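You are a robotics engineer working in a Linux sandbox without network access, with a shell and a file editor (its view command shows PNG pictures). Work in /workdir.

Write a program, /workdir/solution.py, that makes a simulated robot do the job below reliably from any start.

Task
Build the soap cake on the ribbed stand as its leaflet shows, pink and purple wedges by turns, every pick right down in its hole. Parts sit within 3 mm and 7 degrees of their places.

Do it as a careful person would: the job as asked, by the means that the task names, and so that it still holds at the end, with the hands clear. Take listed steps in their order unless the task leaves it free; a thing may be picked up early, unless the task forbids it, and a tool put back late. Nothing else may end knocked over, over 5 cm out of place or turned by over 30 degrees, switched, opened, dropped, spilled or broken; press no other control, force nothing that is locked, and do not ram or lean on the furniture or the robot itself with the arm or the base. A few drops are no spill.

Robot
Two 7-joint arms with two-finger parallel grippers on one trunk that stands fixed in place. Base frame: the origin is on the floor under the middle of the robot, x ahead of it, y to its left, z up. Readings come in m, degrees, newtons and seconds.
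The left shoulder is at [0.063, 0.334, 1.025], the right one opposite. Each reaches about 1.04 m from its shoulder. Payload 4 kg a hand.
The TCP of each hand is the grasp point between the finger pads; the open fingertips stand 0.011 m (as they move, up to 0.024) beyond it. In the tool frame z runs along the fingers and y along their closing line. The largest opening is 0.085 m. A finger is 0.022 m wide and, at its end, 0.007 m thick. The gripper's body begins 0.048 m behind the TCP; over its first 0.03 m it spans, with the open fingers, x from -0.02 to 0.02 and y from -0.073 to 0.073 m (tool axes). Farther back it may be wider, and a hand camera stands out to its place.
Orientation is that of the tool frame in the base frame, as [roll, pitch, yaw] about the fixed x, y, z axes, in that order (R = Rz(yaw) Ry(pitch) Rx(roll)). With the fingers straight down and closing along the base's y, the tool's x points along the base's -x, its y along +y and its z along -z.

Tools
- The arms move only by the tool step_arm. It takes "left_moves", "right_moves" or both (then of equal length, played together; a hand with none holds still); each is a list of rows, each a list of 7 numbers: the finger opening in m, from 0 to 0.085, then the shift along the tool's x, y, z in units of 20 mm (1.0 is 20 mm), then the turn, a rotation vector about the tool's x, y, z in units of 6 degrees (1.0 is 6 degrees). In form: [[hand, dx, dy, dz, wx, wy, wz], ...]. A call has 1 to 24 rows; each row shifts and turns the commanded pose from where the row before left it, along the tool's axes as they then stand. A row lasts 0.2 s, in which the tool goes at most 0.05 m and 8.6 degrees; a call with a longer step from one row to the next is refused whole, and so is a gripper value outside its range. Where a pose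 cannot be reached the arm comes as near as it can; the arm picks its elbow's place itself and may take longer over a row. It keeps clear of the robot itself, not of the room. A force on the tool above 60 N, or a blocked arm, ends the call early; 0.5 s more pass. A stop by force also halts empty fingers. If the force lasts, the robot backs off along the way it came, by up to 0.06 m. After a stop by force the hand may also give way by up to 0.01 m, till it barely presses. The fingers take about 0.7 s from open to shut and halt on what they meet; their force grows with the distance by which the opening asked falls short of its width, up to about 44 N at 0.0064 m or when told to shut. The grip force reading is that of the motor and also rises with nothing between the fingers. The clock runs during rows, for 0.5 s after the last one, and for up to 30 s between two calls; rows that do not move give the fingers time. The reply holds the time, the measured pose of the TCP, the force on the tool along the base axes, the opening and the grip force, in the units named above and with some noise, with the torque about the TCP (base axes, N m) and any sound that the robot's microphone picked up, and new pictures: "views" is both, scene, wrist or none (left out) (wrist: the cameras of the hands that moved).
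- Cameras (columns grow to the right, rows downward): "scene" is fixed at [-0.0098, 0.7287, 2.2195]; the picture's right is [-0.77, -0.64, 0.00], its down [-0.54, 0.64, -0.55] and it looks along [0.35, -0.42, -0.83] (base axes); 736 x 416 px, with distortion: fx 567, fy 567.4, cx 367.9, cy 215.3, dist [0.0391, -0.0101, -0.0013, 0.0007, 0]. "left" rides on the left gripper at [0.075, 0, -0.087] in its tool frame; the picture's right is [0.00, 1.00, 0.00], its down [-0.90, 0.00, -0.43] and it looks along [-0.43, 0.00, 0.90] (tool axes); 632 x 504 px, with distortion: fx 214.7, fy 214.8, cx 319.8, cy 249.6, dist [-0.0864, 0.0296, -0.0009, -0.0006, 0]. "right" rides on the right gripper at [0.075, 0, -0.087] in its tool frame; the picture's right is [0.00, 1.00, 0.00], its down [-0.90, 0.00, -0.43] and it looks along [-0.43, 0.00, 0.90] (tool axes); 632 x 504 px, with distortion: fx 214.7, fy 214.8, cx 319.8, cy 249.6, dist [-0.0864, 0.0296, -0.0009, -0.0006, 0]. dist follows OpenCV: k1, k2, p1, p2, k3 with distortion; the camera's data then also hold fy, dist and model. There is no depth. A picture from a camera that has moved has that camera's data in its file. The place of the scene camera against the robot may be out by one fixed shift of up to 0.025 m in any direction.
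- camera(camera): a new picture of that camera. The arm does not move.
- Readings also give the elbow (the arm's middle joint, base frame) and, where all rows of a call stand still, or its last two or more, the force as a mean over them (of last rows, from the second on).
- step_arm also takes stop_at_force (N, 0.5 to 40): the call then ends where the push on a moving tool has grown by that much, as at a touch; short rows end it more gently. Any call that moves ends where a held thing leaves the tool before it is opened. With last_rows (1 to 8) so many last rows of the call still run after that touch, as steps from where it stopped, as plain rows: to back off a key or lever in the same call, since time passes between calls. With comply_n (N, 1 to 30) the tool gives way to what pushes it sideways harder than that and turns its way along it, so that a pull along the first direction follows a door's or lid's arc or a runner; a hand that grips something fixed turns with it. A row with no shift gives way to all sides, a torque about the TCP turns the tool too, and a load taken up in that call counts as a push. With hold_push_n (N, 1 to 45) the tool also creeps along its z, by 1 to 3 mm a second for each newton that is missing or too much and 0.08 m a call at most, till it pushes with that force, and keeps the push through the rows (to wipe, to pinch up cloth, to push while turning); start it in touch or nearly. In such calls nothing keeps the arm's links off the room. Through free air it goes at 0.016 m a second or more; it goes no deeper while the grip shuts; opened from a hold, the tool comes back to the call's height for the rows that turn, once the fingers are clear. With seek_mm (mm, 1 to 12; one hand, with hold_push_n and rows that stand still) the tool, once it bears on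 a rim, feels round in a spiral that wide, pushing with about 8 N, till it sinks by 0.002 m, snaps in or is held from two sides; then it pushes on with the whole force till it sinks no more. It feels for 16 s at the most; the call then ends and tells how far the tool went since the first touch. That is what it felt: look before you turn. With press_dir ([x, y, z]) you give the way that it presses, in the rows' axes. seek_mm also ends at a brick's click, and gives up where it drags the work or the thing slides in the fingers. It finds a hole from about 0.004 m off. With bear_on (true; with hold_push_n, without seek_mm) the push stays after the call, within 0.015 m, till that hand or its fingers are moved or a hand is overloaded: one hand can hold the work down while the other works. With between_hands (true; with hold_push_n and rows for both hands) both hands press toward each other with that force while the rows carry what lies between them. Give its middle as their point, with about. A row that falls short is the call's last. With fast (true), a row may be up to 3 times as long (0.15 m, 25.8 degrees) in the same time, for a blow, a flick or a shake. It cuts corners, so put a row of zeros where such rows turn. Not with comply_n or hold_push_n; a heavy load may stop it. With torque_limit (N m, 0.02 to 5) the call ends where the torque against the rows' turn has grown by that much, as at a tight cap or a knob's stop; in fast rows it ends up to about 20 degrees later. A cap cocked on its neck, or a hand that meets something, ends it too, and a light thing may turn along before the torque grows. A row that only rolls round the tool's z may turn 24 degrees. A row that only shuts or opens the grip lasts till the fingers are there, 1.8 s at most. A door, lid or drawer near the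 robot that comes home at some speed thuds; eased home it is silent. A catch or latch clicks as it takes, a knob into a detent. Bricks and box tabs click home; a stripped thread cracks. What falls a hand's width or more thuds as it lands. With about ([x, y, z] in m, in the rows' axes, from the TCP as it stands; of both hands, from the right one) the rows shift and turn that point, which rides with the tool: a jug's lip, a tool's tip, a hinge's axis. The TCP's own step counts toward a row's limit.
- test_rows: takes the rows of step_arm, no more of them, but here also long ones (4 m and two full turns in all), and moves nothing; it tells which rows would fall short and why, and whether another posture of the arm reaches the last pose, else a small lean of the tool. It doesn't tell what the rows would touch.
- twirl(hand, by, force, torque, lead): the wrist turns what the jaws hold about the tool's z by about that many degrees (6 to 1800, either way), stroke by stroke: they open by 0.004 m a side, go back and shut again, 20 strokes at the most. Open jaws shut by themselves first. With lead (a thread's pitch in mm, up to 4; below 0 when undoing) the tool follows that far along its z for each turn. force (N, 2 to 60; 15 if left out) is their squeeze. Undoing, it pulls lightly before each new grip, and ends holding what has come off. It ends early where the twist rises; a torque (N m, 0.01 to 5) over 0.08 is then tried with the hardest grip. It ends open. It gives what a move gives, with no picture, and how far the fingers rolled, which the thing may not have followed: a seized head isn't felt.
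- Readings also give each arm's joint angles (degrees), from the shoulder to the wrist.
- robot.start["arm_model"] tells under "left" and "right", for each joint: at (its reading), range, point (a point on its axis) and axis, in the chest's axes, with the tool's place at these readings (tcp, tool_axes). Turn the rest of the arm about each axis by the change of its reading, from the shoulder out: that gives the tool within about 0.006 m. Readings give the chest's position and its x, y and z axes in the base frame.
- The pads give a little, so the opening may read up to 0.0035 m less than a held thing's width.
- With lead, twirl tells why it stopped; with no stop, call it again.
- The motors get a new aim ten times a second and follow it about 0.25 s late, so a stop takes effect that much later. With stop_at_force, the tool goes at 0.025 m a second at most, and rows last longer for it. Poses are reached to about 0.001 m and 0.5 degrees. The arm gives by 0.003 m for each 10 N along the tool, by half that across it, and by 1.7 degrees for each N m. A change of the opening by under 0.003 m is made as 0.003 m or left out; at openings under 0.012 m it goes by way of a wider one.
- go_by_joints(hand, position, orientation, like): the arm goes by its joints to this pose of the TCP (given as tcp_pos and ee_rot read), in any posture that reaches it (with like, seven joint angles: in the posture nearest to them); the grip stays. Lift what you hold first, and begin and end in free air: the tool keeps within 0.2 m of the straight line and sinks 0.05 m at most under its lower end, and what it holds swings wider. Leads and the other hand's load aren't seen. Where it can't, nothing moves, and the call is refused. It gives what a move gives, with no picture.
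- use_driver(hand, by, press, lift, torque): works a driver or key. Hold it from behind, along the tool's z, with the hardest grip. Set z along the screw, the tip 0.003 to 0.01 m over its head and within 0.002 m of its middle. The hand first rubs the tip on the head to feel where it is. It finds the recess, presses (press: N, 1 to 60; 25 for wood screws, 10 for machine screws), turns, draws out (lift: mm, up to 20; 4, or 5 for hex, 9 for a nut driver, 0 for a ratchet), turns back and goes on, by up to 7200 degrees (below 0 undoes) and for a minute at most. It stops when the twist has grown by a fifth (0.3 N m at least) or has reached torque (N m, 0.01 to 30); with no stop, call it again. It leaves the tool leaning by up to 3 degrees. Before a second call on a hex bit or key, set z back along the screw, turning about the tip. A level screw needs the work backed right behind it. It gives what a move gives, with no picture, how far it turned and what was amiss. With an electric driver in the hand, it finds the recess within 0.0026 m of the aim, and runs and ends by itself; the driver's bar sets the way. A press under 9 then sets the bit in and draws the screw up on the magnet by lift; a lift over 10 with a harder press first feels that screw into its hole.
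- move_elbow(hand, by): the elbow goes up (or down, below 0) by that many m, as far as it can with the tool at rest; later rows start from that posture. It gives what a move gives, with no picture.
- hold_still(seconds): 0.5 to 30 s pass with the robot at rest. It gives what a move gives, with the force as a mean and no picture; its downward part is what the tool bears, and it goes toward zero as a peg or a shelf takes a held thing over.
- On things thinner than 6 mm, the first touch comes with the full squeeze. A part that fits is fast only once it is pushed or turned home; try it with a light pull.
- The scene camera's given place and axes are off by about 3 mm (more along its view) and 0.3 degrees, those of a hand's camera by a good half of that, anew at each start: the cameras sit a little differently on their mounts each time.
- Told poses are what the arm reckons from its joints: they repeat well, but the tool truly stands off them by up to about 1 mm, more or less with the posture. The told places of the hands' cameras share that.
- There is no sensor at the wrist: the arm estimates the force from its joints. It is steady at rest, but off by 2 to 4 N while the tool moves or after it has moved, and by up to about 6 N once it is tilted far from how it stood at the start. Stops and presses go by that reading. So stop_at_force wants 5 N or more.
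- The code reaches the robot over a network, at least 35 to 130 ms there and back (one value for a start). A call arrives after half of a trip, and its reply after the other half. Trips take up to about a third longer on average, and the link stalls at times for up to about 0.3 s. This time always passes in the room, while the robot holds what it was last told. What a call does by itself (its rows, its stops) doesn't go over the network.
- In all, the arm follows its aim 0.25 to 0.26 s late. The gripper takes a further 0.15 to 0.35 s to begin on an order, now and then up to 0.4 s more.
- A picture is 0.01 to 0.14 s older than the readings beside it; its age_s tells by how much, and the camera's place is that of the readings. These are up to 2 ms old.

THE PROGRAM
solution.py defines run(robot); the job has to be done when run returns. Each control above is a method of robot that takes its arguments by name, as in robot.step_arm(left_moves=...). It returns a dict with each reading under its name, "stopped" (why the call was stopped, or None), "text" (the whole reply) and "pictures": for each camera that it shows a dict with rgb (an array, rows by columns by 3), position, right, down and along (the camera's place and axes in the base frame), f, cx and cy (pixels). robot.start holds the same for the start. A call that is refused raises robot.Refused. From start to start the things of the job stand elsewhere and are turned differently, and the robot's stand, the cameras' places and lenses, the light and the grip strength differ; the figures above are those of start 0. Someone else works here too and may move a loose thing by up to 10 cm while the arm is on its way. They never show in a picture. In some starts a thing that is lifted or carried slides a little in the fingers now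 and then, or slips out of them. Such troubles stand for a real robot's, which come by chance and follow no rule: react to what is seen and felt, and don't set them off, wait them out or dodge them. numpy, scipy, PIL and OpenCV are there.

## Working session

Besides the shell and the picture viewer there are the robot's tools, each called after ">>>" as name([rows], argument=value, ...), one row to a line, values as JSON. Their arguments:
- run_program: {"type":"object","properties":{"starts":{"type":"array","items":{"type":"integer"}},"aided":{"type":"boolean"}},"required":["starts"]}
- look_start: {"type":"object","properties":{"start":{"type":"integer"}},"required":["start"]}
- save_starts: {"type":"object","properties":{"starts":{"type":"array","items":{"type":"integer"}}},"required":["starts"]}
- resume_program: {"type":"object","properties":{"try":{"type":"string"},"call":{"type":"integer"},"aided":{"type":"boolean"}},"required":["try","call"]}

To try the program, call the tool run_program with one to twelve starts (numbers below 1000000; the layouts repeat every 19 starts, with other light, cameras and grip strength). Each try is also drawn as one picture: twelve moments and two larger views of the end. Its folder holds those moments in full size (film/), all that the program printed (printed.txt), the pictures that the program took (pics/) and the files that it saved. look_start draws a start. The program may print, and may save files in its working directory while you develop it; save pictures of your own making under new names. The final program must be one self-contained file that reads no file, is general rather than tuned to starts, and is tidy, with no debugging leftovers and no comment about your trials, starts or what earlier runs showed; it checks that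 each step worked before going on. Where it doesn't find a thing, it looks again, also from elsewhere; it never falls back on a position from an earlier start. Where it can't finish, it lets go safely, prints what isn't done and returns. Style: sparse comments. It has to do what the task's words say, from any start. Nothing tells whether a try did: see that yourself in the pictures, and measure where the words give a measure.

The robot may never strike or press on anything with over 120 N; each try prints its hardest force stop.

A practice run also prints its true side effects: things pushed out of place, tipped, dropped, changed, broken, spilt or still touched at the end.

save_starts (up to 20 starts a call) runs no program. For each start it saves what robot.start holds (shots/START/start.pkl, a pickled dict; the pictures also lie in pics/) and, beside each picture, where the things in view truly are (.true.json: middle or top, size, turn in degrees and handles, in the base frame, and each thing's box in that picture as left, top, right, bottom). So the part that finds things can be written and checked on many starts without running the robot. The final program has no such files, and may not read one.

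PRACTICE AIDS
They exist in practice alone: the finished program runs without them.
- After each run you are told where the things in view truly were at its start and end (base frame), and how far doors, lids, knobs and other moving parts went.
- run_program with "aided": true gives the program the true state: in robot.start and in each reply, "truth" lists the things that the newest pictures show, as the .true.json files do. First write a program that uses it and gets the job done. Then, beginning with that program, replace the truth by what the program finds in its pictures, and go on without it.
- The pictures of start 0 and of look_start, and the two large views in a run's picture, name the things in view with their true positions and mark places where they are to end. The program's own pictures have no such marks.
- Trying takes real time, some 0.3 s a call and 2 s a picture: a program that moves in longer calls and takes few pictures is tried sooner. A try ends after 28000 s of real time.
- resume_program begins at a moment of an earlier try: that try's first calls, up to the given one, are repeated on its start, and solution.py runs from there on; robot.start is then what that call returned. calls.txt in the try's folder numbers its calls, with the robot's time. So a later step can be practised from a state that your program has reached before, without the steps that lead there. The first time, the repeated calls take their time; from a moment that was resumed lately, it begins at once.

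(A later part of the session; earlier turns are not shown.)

```bash
cd /workdir && ls && wc -l src/*.py && cat src/a_geom.py src/b_shapes.py
```

```text
base.py
c1.py
c2.py
c3.py
data.py
dev.py
ex1.py
ex2.py
lg.sh
mk.sh
mont.py
pics
runs
shots
slides.py
solution.py
src
start0
t1.py
t2.py
t3.py
t4.py
t5.py
t6.py
t7.py
t8.py
t9.py
v
vis.py
  133 src/a_geom.py
  109 src/b_shapes.py
  242 src/c_vision.py
  182 src/d_find.py
  197 src/e_plan.py
  241 src/f_arm.py
  331 src/h_job.py
   72 src/z_debug.py
 1507 total
"""Builds the soap cake: wedges, peonies, core, green soap and big peony, in the leaflet's order."""
import copy
from functools import cached_property, lru_cache

import cv2
import numpy as np
from scipy import ndimage
from scipy.optimize import linear_sum_assignment
from scipy.spatial import ConvexHull
from scipy.spatial.transform import Rotation

MM = 0.001
X, Y, Z = np.eye(3)


# ---------------------------------------------------------------- geometry

def unit(v):
    return v / np.maximum(np.linalg.norm(v, axis=-1, keepdims=True), 1e-12)


def wrap(degrees):
    return (degrees + 180) % 360 - 180


def ramp(value, low, high):
    return np.clip((value - low) / (high - low), 0, 1)


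def shift(offset):
    offset = np.asarray(offset, float)
    pose = np.tile(np.eye(4), offset.shape[:-1] + (1, 1))
    pose[..., :3, 3] = offset
    return pose


def turn(axis, degrees=1.0):
    vector = np.radians(np.asarray(degrees, float))[..., None] * axis
    pose = shift(np.zeros(vector.shape))
    matrix = Rotation.from_rotvec(vector.reshape(-1, 3)).as_matrix()
    pose[..., :3, :3] = matrix.reshape(vector.shape + (3,))
    return pose


def turned(pose, rotation, centre):
    return shift(centre) @ rotation @ shift(-centre) @ pose


def inverse(pose):
    return np.linalg.inv(pose)


def apply(pose, points):
    return points @ np.swapaxes(pose[..., :3, :3], -1, -2) + (pose[..., None, :3, 3] if pose.ndim > 2 else pose[:3, 3])


def origin(pose):
    return pose[..., :3, 3]


def rotation_vector(pose):
    return np.degrees(Rotation.from_matrix(pose[..., :3, :3]).as_rotvec())


def bearing(v):
    return np.degrees(np.arctan2(v[..., 1], v[..., 0]))


def angle(u, v):
    return np.degrees(np.arccos(np.clip(np.sum(unit(u) * unit(v), -1), -1, 1)))


def swing(u, v):
    """The shortest turn that takes direction u to direction v."""
    return turn(unit(np.cross(u, v)), angle(u, v))


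def lattice(*axes):
    return np.stack(np.meshgrid(*axes, indexing='ij'), -1).astype(float)


class Solid:
    """A convex body."""

    def __init__(self, points):
        points = np.asarray(points, float).reshape(-1, 3)
        hull = ConvexHull(points)
        self.points = points[hull.vertices]
        self.planes = np.unique(hull.equations.round(6), axis=0)
        self.centre = (points.min(0) + points.max(0)) / 2
        self.radius = np.linalg.norm(points - self.centre, axis=1).max()

    def distance(self, points, limit):
        """Signed distance of points from the body, up to the limit."""
        result = np.full(points.shape[:-1], limit)
        near = np.sum((points - self.centre) ** 2, -1) < (self.radius + limit) ** 2
        result[near] = np.minimum((points[near] @ self.planes[:, :3].T + self.planes[:, 3]).max(-1), limit)
        return result

    def entry(self, eye, rays, margin):
        """At what share of its length each ray enters the body; infinite where it passes by."""
        start = self.planes[:, :3] @ eye + self.planes[:, 3] - margin
        rate = rays @ self.planes[:, :3].T
        cross = -start / np.where(abs(rate) < 1e-12, 1e-12, rate)
        enter = np.where(rate < 0, cross, 0).max(-1, initial=0)
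        return np.where(enter < np.where(rate >= 0, cross, np.inf).min(-1), enter, np.inf)

    def hides(self, eye, points, margin):
        """Which of the points lie behind or inside the body, seen from the eye."""
        rays = points - eye
        share = np.clip(rays @ (self.centre - eye) / np.sum(rays ** 2, -1), 0, 1)
        near = np.linalg.norm(eye + rays * share[:, None] - self.centre, axis=1) < self.radius + margin
        if near.any():
            near[near] = self.entry(eye, rays[near], margin) < 1
        return near


def box(x, y, z):
    return Solid(lattice(x, y, z) * MM)


def lathe(profile, sides=24):
    around = np.radians(np.arange(sides) * 360 / sides)
    grow = 1 + (np.pi / sides) ** 2 / 3
    return Solid([np.c_[grow * r * np.cos(around), grow * r * np.sin(around), np.full(sides, z)] * MM for r, z in profile])


def hidden(eye, points, bodies, margin=1.5 * MM):
    result = np.zeros(len(points), bool)
    for solid, pose in bodies:
        back = inverse(pose)
        result |= solid.hides(apply(back, eye), apply(back, points), margin)
    return result


# ---------------------------------------------------------------- the things of the job and the hand

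BENCH = 0.74
STAND_HEIGHT = 30 * MM
CELL_RADIUS = 57 * MM
RIB_HEIGHT = 4 * MM
STEM_LENGTH = 12 * MM
STEM = lathe([(1.25, -12), (2.75, -8), (2.75, 0)], 10)


class Kind:
    """A sort of thing. Its frame lies in the middle of its underside, with z up."""

    def __init__(self, name, colour, body, width=0.0, stem=False, hole=False, spins=True):
        self.name, self.colour, self.body, self.width = name, colour, body, width * MM
        self.stem, self.hole, self.spins = stem, hole, spins
        self.height, self.depth = body.points[:, 2].max(), STEM_LENGTH if stem else RIB_HEIGHT
        self.solids = [body] + [STEM] * stem
        self.points = np.concatenate([solid.points for solid in self.solids])
        self.marks = [(body, colour)]
        if stem:
            self.marks.append((STEM, 'tan'))
        if hole:
            self.marks.append((lathe([(3.2, self.height / MM), (3.2, self.height / MM + 0.05)], 12), 'dark'))


class Thing:
    def __init__(self, kind, pose, score=1.0):
        self.kind, self.pose, self.score = kind, pose, score

    @property
    def bodies(self):
        return [(solid, self.pose) for solid in self.kind.solids]

    @property
    def middle(self):
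        return apply(self.pose, self.kind.body.centre)


def bodies_of(things):
    return [body for thing in things for body in thing.bodies]


def wedge_body():
    arc = np.radians(np.linspace(-21, 21, 7))
    corners = np.r_[np.c_[80 * np.cos(arc) - 57, 80 * np.sin(arc)], [[-27, 10.5], [-27, -10.5]]]
    return Solid([np.c_[corners, np.full(len(corners), z)] * MM for z in (0, 45)])


def stand_kind():
    kind = Kind('stand', 'blue', lathe([(88, -30), (88, 4)], 32))
    rib = box((28.5, 81.5), (-1, 1), (0, 4))
    kind.marks = [(lathe([(88, 0), (88, 4)], 64), 'blue'), (lathe([(28.5, 0), (28.5, 4)]), 'blue')]
    kind.marks += [(Solid(apply(turn(Z, 22.5 + 45 * cell), rib.points)), 'blue') for cell in range(8)]
    return kind


PEONY = [(15.3, 0), (15.7, 4), (15.5, 9), (14, 13), (11.5, 16), (7, 18)]
PINK = Kind('pink wedge', 'pink', wedge_body(), 50, hole=True, spins=False)
PURPLE = Kind('purple wedge', 'purple', wedge_body(), 50, hole=True, spins=False)
CREAM = Kind('cream peony', 'cream', lathe(PEONY, 16), 32.4, stem=True)
RED = Kind('red peony', 'red', lathe(PEONY, 16), 32.4, stem=True)
CORE = Kind('tall round soap', 'ivory', lathe([(25, 0), (25, 75)]), 50, hole=True)
GREEN = Kind('fluted green soap', 'green', lathe([(21.1, 0), (21.1, 18)]), 44, stem=True, hole=True)
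YELLOW = Kind('big yellow peony', 'yellow', lathe([(21.3, 0), (21.5, 6), (19.5, 13.5), (15.5, 19.5), (9, 22)], 16), 44, stem=True)
BOARD = Kind('board', 'wood', box((-60, 60), (-95, 95), (0, 18)))
STAND = stand_kind()
COUNTS = {CORE: 1, PINK: 4, PURPLE: 4, GREEN: 1, YELLOW: 1, RED: 4, CREAM: 4}

OPEN = 85 * MM
MOUNT = shift([75 * MM, 0, -87 * MM]) @ turn(Y, -25.6) @ turn(Z, 90)


def tip_reach(opening):
    """How far the fingertips stand beyond the TCP."""
    return np.sqrt(0.0571 ** 2 - (opening / 2 - 0.0049) ** 2) - 0.032


@lru_cache(maxsize=None)
def hand_boxes(opening):
    """The two pads, then the rest of the fingers, then the hand's body, in the tool frame."""
    gap, tip = opening / MM / 2, tip_reach(opening) / MM
    finger = [((-11, 11), (gap, gap + 7.5), (tip - 37.5, tip)),
              ((-11, 11), (gap, gap + 13.5), (tip - 37.5, tip - 7)),
              ((-15, 15), (gap + 2, gap + 26), (tip - 48, tip - 33)),
              ((-20, 20), (gap - 4, gap + 38), (tip - 64, tip - 44)),
              ((-20, 20), (0, 73), (-100, tip - 64))]
    boxes = [(x, (side * y[0], side * y[1]), z) for x, y, z in finger for side in (-1, 1)]
    return boxes + [((-38, 38), (-40, 40), (-150, -90)), ((-58, -33), (-20, 20), (-122, -85)),
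                    ((58, 100), (-22, 22), (-118, -84)), ((-45, 75), (-45, 45), (-200, -150))]


@lru_cache(maxsize=None)
def hand_solids(opening):
    return [box(*limits) for limits in hand_boxes(opening)]


@lru_cache(maxsize=None)
def hand_points(opening):
    points = []
    for index, limits in enumerate(hand_boxes(opening)):
        spacing = 5 if index < 4 else 14
        grid = lattice(*[np.linspace(a, b, int(abs(b - a) / spacing) + 2) for a, b in limits])
        shell = np.ones(grid.shape[:3], bool)
        shell[1:-1, 1:-1, :-1] = False
        points.append(grid[shell] * MM)
    return np.concatenate(points)
```

```bash
cd /workdir && cat src/c_vision.py src/d_find.py
```

```text
# ---------------------------------------------------------------- pictures

# Against the bench's tint: hue and its leeway (degrees), least and most saturation, how far glare counts.
COLOURS = {'pink': (17, 10, 0.12, 0.65, 0.7), 'purple': (-42, 22, 0.10, 0.6, 0.4), 'cream': (62, 12, 0.09, 0.34, 0.8),
           'red': (28, 8, 0.42, 3.0, 0.0), 'ivory': (52, 12, 0.09, 0.36, 0.8), 'green': (133, 25, 0.09, 0.5, 0.6),
           'yellow': (78, 7, 0.42, 4.0, 0.0), 'blue': (237, 20, 0.10, 0.6, 0.0), 'wood': (66, 11, 0.36, 0.8, 0.0),
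           'tan': (60, 14, 0.33, 1.0, 0.0), 'card': (66, 12, 0.2, 0.8, 0.0)}


class View:
    """A picture with the place of its camera and of the fingers that stand in it."""

    def __init__(self, picture, tool, mount, opening, tint=None):
        self.tool, self.pose, self.opening = tool, tool @ mount, round(opening, 3)
        self.focus = np.array([picture['f'], picture.get('fy', picture['f'])])
        self.centre = np.array([picture['cx'], picture['cy']])
        self.dist = np.asarray(picture.get('dist', np.zeros(5)), float)
        self.rgb = cv2.GaussianBlur(np.asarray(picture['rgb'], np.float32), (0, 0), 0.6) + 4
        self.tint, self.level = self.bench_colour(tint)
        self.shares = {}

    @property
    def eye(self):
        return origin(self.pose)

    def moved(self, motion):
        other = copy.copy(self)
        other.tool, other.pose = motion @ self.tool, motion @ self.pose
        return other

    def project(self, points):
        local = (points - self.eye) @ self.pose[:3, :3]
        flat = local[..., :2] / np.maximum(local[..., 2:], 1e-4)
        x, y = np.clip(flat[..., 0], -3, 3), np.clip(flat[..., 1], -3, 3)
        k1, k2, p1, p2, k3 = self.dist
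        r2 = x * x + y * y
        gain = np.maximum(1 + r2 * (k1 + r2 * (k2 + r2 * k3)), 0.6)
        bent = [x * gain + 2 * p1 * x * y + p2 * (r2 + 2 * x * x), y * gain + p1 * (r2 + 2 * y * y) + 2 * p2 * x * y]
        return np.stack(bent, -1) * self.focus + self.centre

    @cached_property
    def free(self):
        """The pixels that the camera's own fingers leave clear."""
        mask = np.ones(self.rgb.shape[:2], np.float32)
        for solid in hand_solids(self.opening)[:10]:
            ends = solid.points[:, None] + np.linspace(0, 1, 4)[:, None, None, None] * (solid.points - solid.points[:, None])
            pixels = self.project(apply(self.tool, ends.reshape(-1, 3)))
            cv2.fillConvexPoly(mask, cv2.convexHull(pixels.round().astype(np.int32)), 0)
        mask[:3] = mask[-3:] = mask[:, :3] = mask[:, -3:] = 0
        return cv2.erode(mask, np.ones((5, 5)))

    @cached_property
    def detail(self):
        """The fine pattern of light and dark, whatever the lighting."""
        light = np.log(self.rgb.mean(-1) + 4)
        return np.tanh(6 * (cv2.GaussianBlur(light, (0, 0), 0.8) - cv2.GaussianBlur(light, (0, 0), 2.5)))

    def without(self, bodies, margin):
        """The view with these bodies blanked out."""
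        mask = np.ones_like(self.free)
        for solid, pose in bodies:
            corners = apply(pose, solid.points)
            if (corners - self.eye).dot(self.pose[:3, 2]).min() > 0.02:
                cv2.fillConvexPoly(mask, cv2.convexHull(self.project(corners).round().astype(np.int32)), 0)
        other = copy.copy(self)
        other.free = self.free * cv2.erode(mask, np.ones((margin, margin)))
        return other

    def sample(self, image, pixels):
        grid = np.atleast_3d(pixels.reshape(len(pixels), -1, 2)).astype(np.float32)
        return cv2.remap(image, grid, None, cv2.INTER_LINEAR).reshape(pixels.shape[:-1] + image.shape[2:])

    def shows(self, points):
        return self.sample(self.free, self.project(points)) > 0.99

    def bench_colour(self, tint):
        points = lattice(np.arange(0.53, 0.9, 0.01), np.arange(-0.5, 0.5, 0.01), [BENCH]).reshape(-1, 3)
        colour = np.log(self.sample(self.rgb, self.project(points))[self.shows(points)].reshape(-1, 3))
        level = colour.mean(1)
        chroma = colour - level[:, None]
        guess = np.zeros(3) if tint is None else tint
        for leeway in (0.15, 0.08, 0.05, 0.04):
            alike = np.linalg.norm(chroma - guess, axis=1) < leeway
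            if alike.sum() < 30:
                return guess, np.log(np.median(self.rgb))
            if tint is None:
                guess = np.median(chroma[alike], 0)
        return guess, np.median(level[alike])

    def tones(self, rgb):
        """Redness, yellowness and brightness, each against the bench."""
        r, g, b = np.moveaxis(np.log(np.maximum(rgb, 1)) - (self.tint + self.level).astype(np.float32), -1, 0)
        return r - g, (r + g) / 2 - b, (r + g + b) / 3

    def likeness(self, rgb, colour):
        red, yellow, light = self.tones(rgb)
        saturation = np.hypot(red, yellow)
        glare = np.maximum(ramp(light, 0.15, 0.28), ramp(rgb.min(-1), 239, 252))
        if colour == 'bench':
            return ramp(saturation / (1 + 2 * ramp(light, -0.2, -1.0)), 0.06, 0.04) * (1 - glare)
        hue, leeway, low, high, glare_share = COLOURS[colour]
        if colour == 'yellow':  # overexposed wood turns pale yellow
            low = low + 0.35 * ramp(rgb[..., 0], 235, 254)
        cos, sin = np.cos(np.radians(hue)), np.sin(np.radians(hue))
        along, across = red * cos + yellow * sin, yellow * cos - red * sin
        match = ramp(abs(across) / (0.02 + np.radians(leeway) * abs(along)), 1.5, 0.8)
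        match = match * ramp(along, 0.6 * low, low) * ramp(along, 1.25 * high, high) * ramp(light, -1.5, -1.1)
        return np.maximum(match, glare_share * glare * ramp(saturation, 0.2, 0.14))

    def share(self, colour):
        if colour not in self.shares:
            self.shares[colour] = self.likeness(self.rgb, colour).astype(np.float32)
        return self.shares[colour]

    def outline(self, solid, pose, spacing=3.0):
        """Points on the body's outline, with their pixels and outward normals."""
        corners = apply(pose, solid.points)
        local = (corners - self.eye) @ self.pose[:3, :3]
        if local[:, 2].min() < 0.015:
            return np.zeros((0, 3)), np.zeros((0, 2)), np.zeros((0, 2))
        flat = (local[:, :2] / local[:, 2:] * self.focus).astype(np.float32)
        order = cv2.convexHull(flat, returnPoints=False).ravel()
        order = np.append(order, order[0])
        length = np.r_[0, np.cumsum(np.linalg.norm(np.diff(flat[order], axis=0), axis=1))]
        count = int(np.clip(length[-1] / spacing, 16, 120))
        place = np.interp((np.arange(count) + 0.5) / count * length[-1], length, np.arange(len(order)))
        side = np.diff(corners[order], axis=0)[place.astype(int)]
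        points = corners[order][place.astype(int)] + side * (place % 1)[:, None]
        pixels, ahead = self.project(np.stack([points, points + 0.01 * side]))
        return points, pixels, unit(ahead - pixels)[:, ::-1] * (1, -1)

    def edges(self, pixels, normals, colour, reach):
        """Along each normal: the offset of the likeliest edge of that colour, and its quality."""
        steps = np.arange(-reach - 3, reach + 3.1, 0.5)
        line = pixels[:, None] + steps[:, None] * normals[:, None]
        rgb = self.sample(self.rgb, line)
        change = (rgb[:, 8:-4] - rgb[:, 4:-8]) / ((rgb[:, 8:-4] + rgb[:, 4:-8]).mean(-1, keepdims=True) / 2 + 8)
        if colour == 'dark':
            slope = (rgb[:, 8:-4] - rgb[:, 4:-8]).mean(-1)
            quality = ramp(change.mean(-1), 0.05, 0.3)
        else:
            step = (rgb[:, 8:-4] - rgb[:, 4:-8]) / np.exp(self.tint + self.level)
            grey = step.mean(-1)
            slope = np.sqrt(np.sum((step - grey[..., None]) ** 2, -1) + (0.3 * grey) ** 2)
            share = self.sample(self.share(colour), line)
            inner = np.maximum(share[:, :-12], share[:, 3:-9])
            outer = np.minimum(share[:, 12:], share[:, 9:-3])
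            quality = ramp(inner - outer, 0.05, 0.6) * ramp(slope, 0.005, 0.04)
        before, here, after = slope[:, :-2], slope[:, 1:-1], slope[:, 2:]
        quality = quality[:, 1:-1] * ((here >= before) & (here > after))
        offsets = steps[7:-7] + 0.25 * np.clip((after - before) / np.maximum(2 * here - before - after, 1e-6), -1, 1)
        merit = quality * np.sqrt(np.maximum(here, 0)) * np.exp(-0.5 * (offsets / reach) ** 2)
        best = np.arange(len(pixels)), merit.argmax(1)
        return offsets[best], quality[best]


def fit(views, marks, pose, leeway, blockers=(), reaches=(6, 4, 3, 2, 2), axes=np.eye(3)):
    """Lays the marks' outlines on the pictures. Leeway: three shifts (mm) and three turns (degrees) along the axes.

    Returns the pose and, for each mark, the share of its visible outline that was found."""
    start, hub = pose, marks[0][0].centre
    scale = np.r_[np.full(3, MM), np.full(3, np.radians(1))] * leeway
    for reach in reaches:
        centre = apply(pose, hub)
        away = np.r_[(centre - apply(start, hub)) @ axes, np.radians(rotation_vector(pose @ inverse(start))) @ axes]
        matrix, vector = np.eye(6), -away / scale
        found, seen = np.zeros(len(marks)), np.zeros(len(marks))
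        for view in views:
            for index, (solid, colour) in enumerate(marks):
                points, pixels, normals = view.outline(solid, pose)
                if not len(points):
                    continue
                clear = (view.sample(view.free, pixels) > 0.99) & ~hidden(view.eye, points, blockers)
                if colour != marks[0][1]:
                    clear &= ~hidden(view.eye, points, [(marks[0][0], pose)], -0.3 * MM)
                if not clear.any():
                    continue
                points, pixels, normals = points[clear], pixels[clear], normals[clear]
                offset, quality = view.edges(pixels, normals, colour, reach)
                slope = np.sum((view.project(points + 1e-4 * np.eye(3)[:, None]) - pixels) * normals, -1).T / 1e-4
                rows = np.c_[slope @ axes, np.cross(points - centre, slope) @ axes] * scale
                weight = 0.3 * quality / (1 + (offset / (0.4 * reach)) ** 2)
                matrix += rows.T @ (rows * weight[:, None])
                vector += rows.T @ (offset * weight)
                found[index] += np.sum(quality * np.exp(-0.5 * offset ** 2))
                seen[index] += len(points)
        step = np.linalg.solve(matrix, vector) * scale
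        pose = shift(axes @ step[:3]) @ turned(pose, turn(axes @ np.degrees(step[3:])), centre)
    return pose, found / np.maximum(seen, 8)


def find_mount(views):
    """Where the camera truly sits, from the outline of the open fingers."""
    views = [view.moved(inverse(view.tool)) for view in views]
    for view in views:
        view.free = np.ones(view.rgb.shape[:2], np.float32)
    corner = [(7.5 + 3 * np.cos(a), 8 + 3 * np.sin(a)) for a in np.linspace(0, np.pi / 2, 5)] + [(10.5, -26.5)]
    pads = [(Solid([np.array([front * x, side * y, z]) * MM for x, z in corner for front in (-1, 1) for y in (42.5, 50)]), 'dark')
            for side in (-1, 1)]
    backs = [box((-20, 20), (48, 80), (-60, 2)), box((-20, 20), (-80, -48), (-60, 2)), box((-20, 15), (-80, 80), (-30, -24))]
    mount = views[0].pose
    pose, found = fit(views, pads, np.eye(4), (3, 3, 3, 0.2, 0.2, 0.5), [(back, np.eye(4)) for back in backs],
                      (10, 8, 6, 4, 3, 2, 2), mount[:3, :3])
    return inverse(pose) @ mount if found.min() > 0.25 else mount


class Skin:
    """The pattern on a thing in the hand, by which it is found again after a slide."""

    def __init__(self, view, kind, pose):
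        eye, body = apply(inverse(pose), view.eye), kind.body
        span = np.linspace(-body.radius, body.radius, 56)
        rays = body.centre - eye + apply(swing(Z, body.centre - eye), lattice(span, span, [0]).reshape(-1, 3))
        rays = rays[np.isfinite(body.entry(eye, rays, -2.5 * MM))]
        points = eye + rays * body.entry(eye, rays, 0)[:, None]
        self.hub, self.points = body.centre, points[view.shows(apply(pose, points))]
        self.pattern = view.sample(view.detail, view.project(apply(pose, self.points)))

    def likeness(self, view, holds):
        pixels = view.project(apply(view.tool @ holds, self.points))
        free = view.sample(view.free, pixels)
        seen = view.sample(view.detail, pixels) * free
        return seen @ self.pattern / np.sqrt(np.sum(seen ** 2, 1) * (free @ self.pattern ** 2 + np.sum(self.pattern ** 2)) / 2 + 1e-9)

    def track(self, view, hold):
        """The hold that the picture shows, and how sure that is. A thing can only slide and turn between the pads."""
        def holds(slides):
            centre = apply(hold, self.hub)
            return shift(centre + slides[:, :3] * MM) @ turn(Y, slides[:, 3]) @ shift(-centre) @ hold

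        def climb(slide):
            for step in (1, 0.5, 0.5, 0.25, 0.125):
                slides = slide + step * lattice([-1, 0, 1], [-0.5, 0, 0.5], [-1, 0, 1], [-2, 0, 2]).reshape(-1, 4)
                merit = self.likeness(view, holds(slides)) - 0.0005 * slides[:, 3] ** 2 - 0.01 * slides[:, 1] ** 2
                slide = slides[merit.argmax()]
            return merit.max(), slide

        slides = lattice(np.arange(-26, 27.0), [0], np.arange(-12, 31.0), [0]).reshape(-1, 4)
        merit = self.likeness(view, holds(slides))
        return [climb(slide) for slide in (np.zeros(4), slides[merit.argmax()])], holds


# ---------------------------------------------------------------- finding things

def steepest(views, point, count):
    views = [view for view in views if view.shows(point[None])[0] and angle(view.eye - point, Z) < 58]
    return sorted(views, key=lambda view: angle(view.eye - point, Z))[:count]


def around(things, point, reach=0.09):
    return bodies_of([thing for thing in things if np.linalg.norm(thing.middle - point) < reach + thing.kind.body.radius])


def lowest(kind, pose):
    return apply(pose, kind.points)[..., 2].min(-1)


def filling(views, kind, pose, blockers):
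    """How much of the body shows its own colour."""
    corners = kind.body.points[::max(1, len(kind.body.points) // 20)] - kind.body.centre
    points = apply(pose, kind.body.centre + np.r_[0.8 * corners, 0.45 * corners])
    shares = [view.sample(view.share(kind.colour), view.project(points))[view.shows(points) & ~hidden(view.eye, points, blockers)]
              for view in views]
    shares = np.concatenate(shares)
    return shares.sum() / max(len(shares), 10)


def match(views, kind, pose, leeway, blockers, **options):
    """Fits the kind to the pictures. The score asks for a hole or a stem where one must show."""
    pose, found = fit(views, kind.marks, pose, leeway, blockers, **options)
    score = found[0] * ramp(filling(views, kind, pose, blockers), 0.15, 0.55)
    if kind.hole:
        score *= 0.7 + 0.4 * found[-1] if pose[2, 2] > 0.5 else 0.8
    if kind.stem and pose[2, 2] < 0.5:
        score *= 0.75 + 0.5 * min(found[1], 0.5)
    return Thing(kind, pose, score)


def resting_turns(kind):
    """The ways a loose thing can lie, each with the number of headings worth trying."""
    if not kind.spins:
        return [(turn(axis, tilt), 16) for axis, tilt in ((X, 0), (X, 180), (X, 112.5), (X, -112.5), (Y, 90), (Y, -90))]
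    tilts = [(0, 1), (180, 1), (90, 8)]
    if kind.stem:
        tilts.insert(1, (np.degrees(np.arctan2(STEM_LENGTH, kind.width / 2 - 2.3 * MM)), 8))
    if kind.stem and not kind.hole:
        tilts += [(160, 4), (125, 6)]
    return [(turn(Y, tilt), count) for tilt, count in tilts]


def grounds(centre, things):
    """The heights of what could bear a thing at this place."""
    tops, by_bench = [], True
    for thing in things:
        corners = apply(thing.pose, thing.kind.body.points).astype(np.float32)
        inside = cv2.pointPolygonTest(cv2.convexHull(corners[:, :2].copy()), (float(centre[0]), float(centre[1])), True)
        by_bench &= inside < 8 * MM
        if inside > 0:
            tops.append(corners[:, 2].max() - 4 * MM * (thing.kind is STAND))
    return sorted(tops)[-1:] + [BENCH] * by_bench


def identify(views, kind, centre, things):
    """The best way to explain a patch of colour as a thing of this kind at rest."""
    views, blockers = steepest(views, centre * (1, 1, 0) + (BENCH + 0.03) * Z, 5), around(things, centre)
    best, turns = None, resting_turns(kind)
    for rest, count in turns + turns[:2] if len(views) > 1 else ():
        upright = rest[2, 2] > 0.999
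        heights = [ground - lowest(kind, rest) for ground in grounds(centre, things)]
        if upright and kind.stem:
            heights += [ground for ground in grounds(centre, things) if ground > BENCH]
        tries = []
        for height in heights:
            for heading in np.arange(count) * 360 / count:
                pose = shift(height * Z) @ turn(Z, heading) @ rest
                pose = shift((centre - apply(pose, kind.body.centre)) * (1, 1, 0)) @ pose
                tries.append(match(views, kind, pose, (8, 8, 0.1, 0.1, 0.1, 12), blockers, reaches=(10, 7, 4, 3)))
        sway = 0.1 if upright else 0.5
        tries = [match(views, kind, each.pose, (5, 5, 0.25, sway, sway, 10), blockers, reaches=(6, 4, 3, 2, 2))
                 for each in sorted(tries, key=lambda each: -each.score)[:2]]
        thing = max(tries, key=lambda each: each.score)
        if best is None or thing.score > best.score:
            best = thing
            centre = best.middle if best.score > 0.3 else centre
        if best.score < 0.04 or (upright and thing is best and best.score > (0.85 if kind.stem else 0.6)):
            break
    return best


class Survey:
    """Pictures of the bench from above, which vote on the colour of each place."""

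    STEP = 3 * MM
    GRID = lattice(np.arange(0.40, 1.02, STEP), np.arange(-0.68, 0.68, STEP), [0])[:, :, 0]

    def __init__(self, views):
        self.views = views

    def vote(self, colour, height):
        points, total, weights = self.GRID + height * Z, 0, 0
        for view in self.views:
            pixels = view.project(points)
            weight = view.sample(view.free, pixels) * ramp(unit(view.eye - points)[..., 2], 0.5, 1) ** 3
            total = total + weight * np.sqrt(view.sample(cv2.blur(view.share(colour), (3, 3)), pixels))
            weights = weights + weight
        return (total / np.maximum(weights, 0.3)) ** 2

    def spots(self, kind):
        """Places where a patch of the kind's colour and size stands out: on the bench first, then higher up."""
        size = kind.width / self.STEP
        for height in BENCH + max(kind.height - 8 * MM, 0.02) + np.array([0, 0.035, 0.07]):
            vote = self.vote(kind.colour, height) ** 1.5
            vote -= ndimage.grey_opening(ndimage.grey_closing(vote, 3), int(1.4 * size))
            merit = ndimage.gaussian_filter(vote, size / 4) - 0.8 * ndimage.gaussian_filter(vote, size * 0.6)
            peaks = (merit == ndimage.maximum_filter(merit, int(size * 0.8))) & (merit > 0.03)
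            yield from (self.GRID[peaks] + height * Z)[np.argsort(-merit[peaks])][:COUNTS[kind] + 7]

    def find(self, kind, count, known):
        found = []
        for centre in self.spots(kind):
            others = known + [thing for thing in found if thing.score > 0.5]
            parts = [thing for thing in others if thing.kind is not BOARD]
            if any(solid.distance(apply(inverse(pose), centre[None]), 1.0)[0] < 4 * MM for solid, pose in around(parts, centre)):
                continue
            thing = identify(self.views, kind, centre, others)
            if thing and thing.score > 0.3 and all(np.linalg.norm(thing.middle - other.middle) > 0.02 for other in parts):
                found.append(thing)
                found.sort(key=lambda each: -each.score)
                found = [each for index, each in enumerate(found)
                         if all(np.linalg.norm(each.middle - other.middle) > 0.02 for other in found[:index])]
            if sum(thing.score > 0.5 for thing in found) >= count:
                break
        return found[:count]

    def stand(self, blockers=()):
        height = BENCH + STAND_HEIGHT
        cells = np.arange(-32, 33) * self.STEP
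        ring = (abs(np.linalg.norm(lattice(cells, cells), axis=-1) - 85 * MM) < 4 * MM) * 1.0
        merit = cv2.filter2D(self.vote('blue', height), -1, ring, borderType=cv2.BORDER_CONSTANT)
        centre = self.GRID.reshape(-1, 3)[merit.argmax()] + height * Z
        views = steepest(self.views, centre, 4)
        pose, _ = fit(views, STAND.marks[:2], shift(centre), (8, 8, 5, 0.01, 0.01, 0.01), blockers, (8, 6, 4, 3))
        tries = [fit(views, STAND.marks, pose @ turn(Z, heading), (2, 2, 2, 0.01, 0.01, 5), blockers, (5, 3, 2, 2))
                 for heading in np.arange(-18, 19, 9)]
        pose, found = max(tries, key=lambda each: each[1].mean())
        return Thing(STAND, pose, found.mean())

    def boards(self):
        patches, count = ndimage.label(ndimage.binary_opening(self.vote('wood', BENCH + BOARD.height) > 0.35, iterations=2))
        found = []
        for label in range(1, count + 1):
            (x, y), sides, heading = cv2.minAreaRect(self.GRID[patches == label][:, :2].astype(np.float32))
            if 0.09 < min(sides) < 0.18 and 0.16 < max(sides) < 0.26:
                tries = [match(steepest(self.views, np.array([x, y, BENCH]), 4), BOARD, shift([x, y, BENCH]) @ turn(Z, guess),
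                               (10, 10, 0.1, 0.01, 0.01, 5), [], reaches=(20, 14, 10, 6, 4, 3, 2))
                         for guess in heading + 90 * (sides[0] > sides[1]) + np.array([0, -8, 8])]
                found.append(max(tries, key=lambda board: board.score))
        return [board for board in found if board.score > 0.3]

    def clutter(self, known):
        """Whatever else stands on the bench, as blocks that are taller the wider they are. At the back it is a leaning card."""
        points = self.GRID + BENCH * Z
        bare, looks = np.zeros((2,) + points.shape[:2])
        for view in self.views:
            pixels = view.project(points)
            weight = view.sample(view.without(bodies_of(known), 7).free, pixels) * (unit(view.eye - points)[..., 2] > 0.6)
            bare += weight * view.sample(cv2.blur(view.share('bench'), (3, 3)), pixels)
            looks += weight
        flat = ndimage.binary_dilation(ndimage.binary_opening(self.vote('card', BENCH) > 0.5, iterations=7), iterations=12)
        taken = ndimage.binary_opening((looks > 0.5) & (bare < 0.3 * looks) & ~flat, iterations=2)
        patches, count = ndimage.label(taken)
        blocks = []
        for label in range(1, count + 1):
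            foot = cv2.convexHull(points[patches == label][:, :2].astype(np.float32))
            foot = cv2.approxPolyDP(foot, 2 * MM, True)[:, 0].astype(float)
            if len(foot) < 3:
                continue
            card = foot[:, 0].max() > 1.0 and np.ptp(foot[:, 1]) > 0.08
            height = 0.2 if card else np.clip(0.7 * self.STEP * np.sqrt(np.sum(patches == label)), 0.03, 0.11)
            top = np.c_[foot + (0.11 * card, 0), np.full(len(foot), height)]
            blocks.append(Thing(Kind('card' if card else 'clutter', None, Solid(np.r_[np.c_[foot, np.zeros(len(foot))], top])), shift(BENCH * Z)))
        return blocks
```

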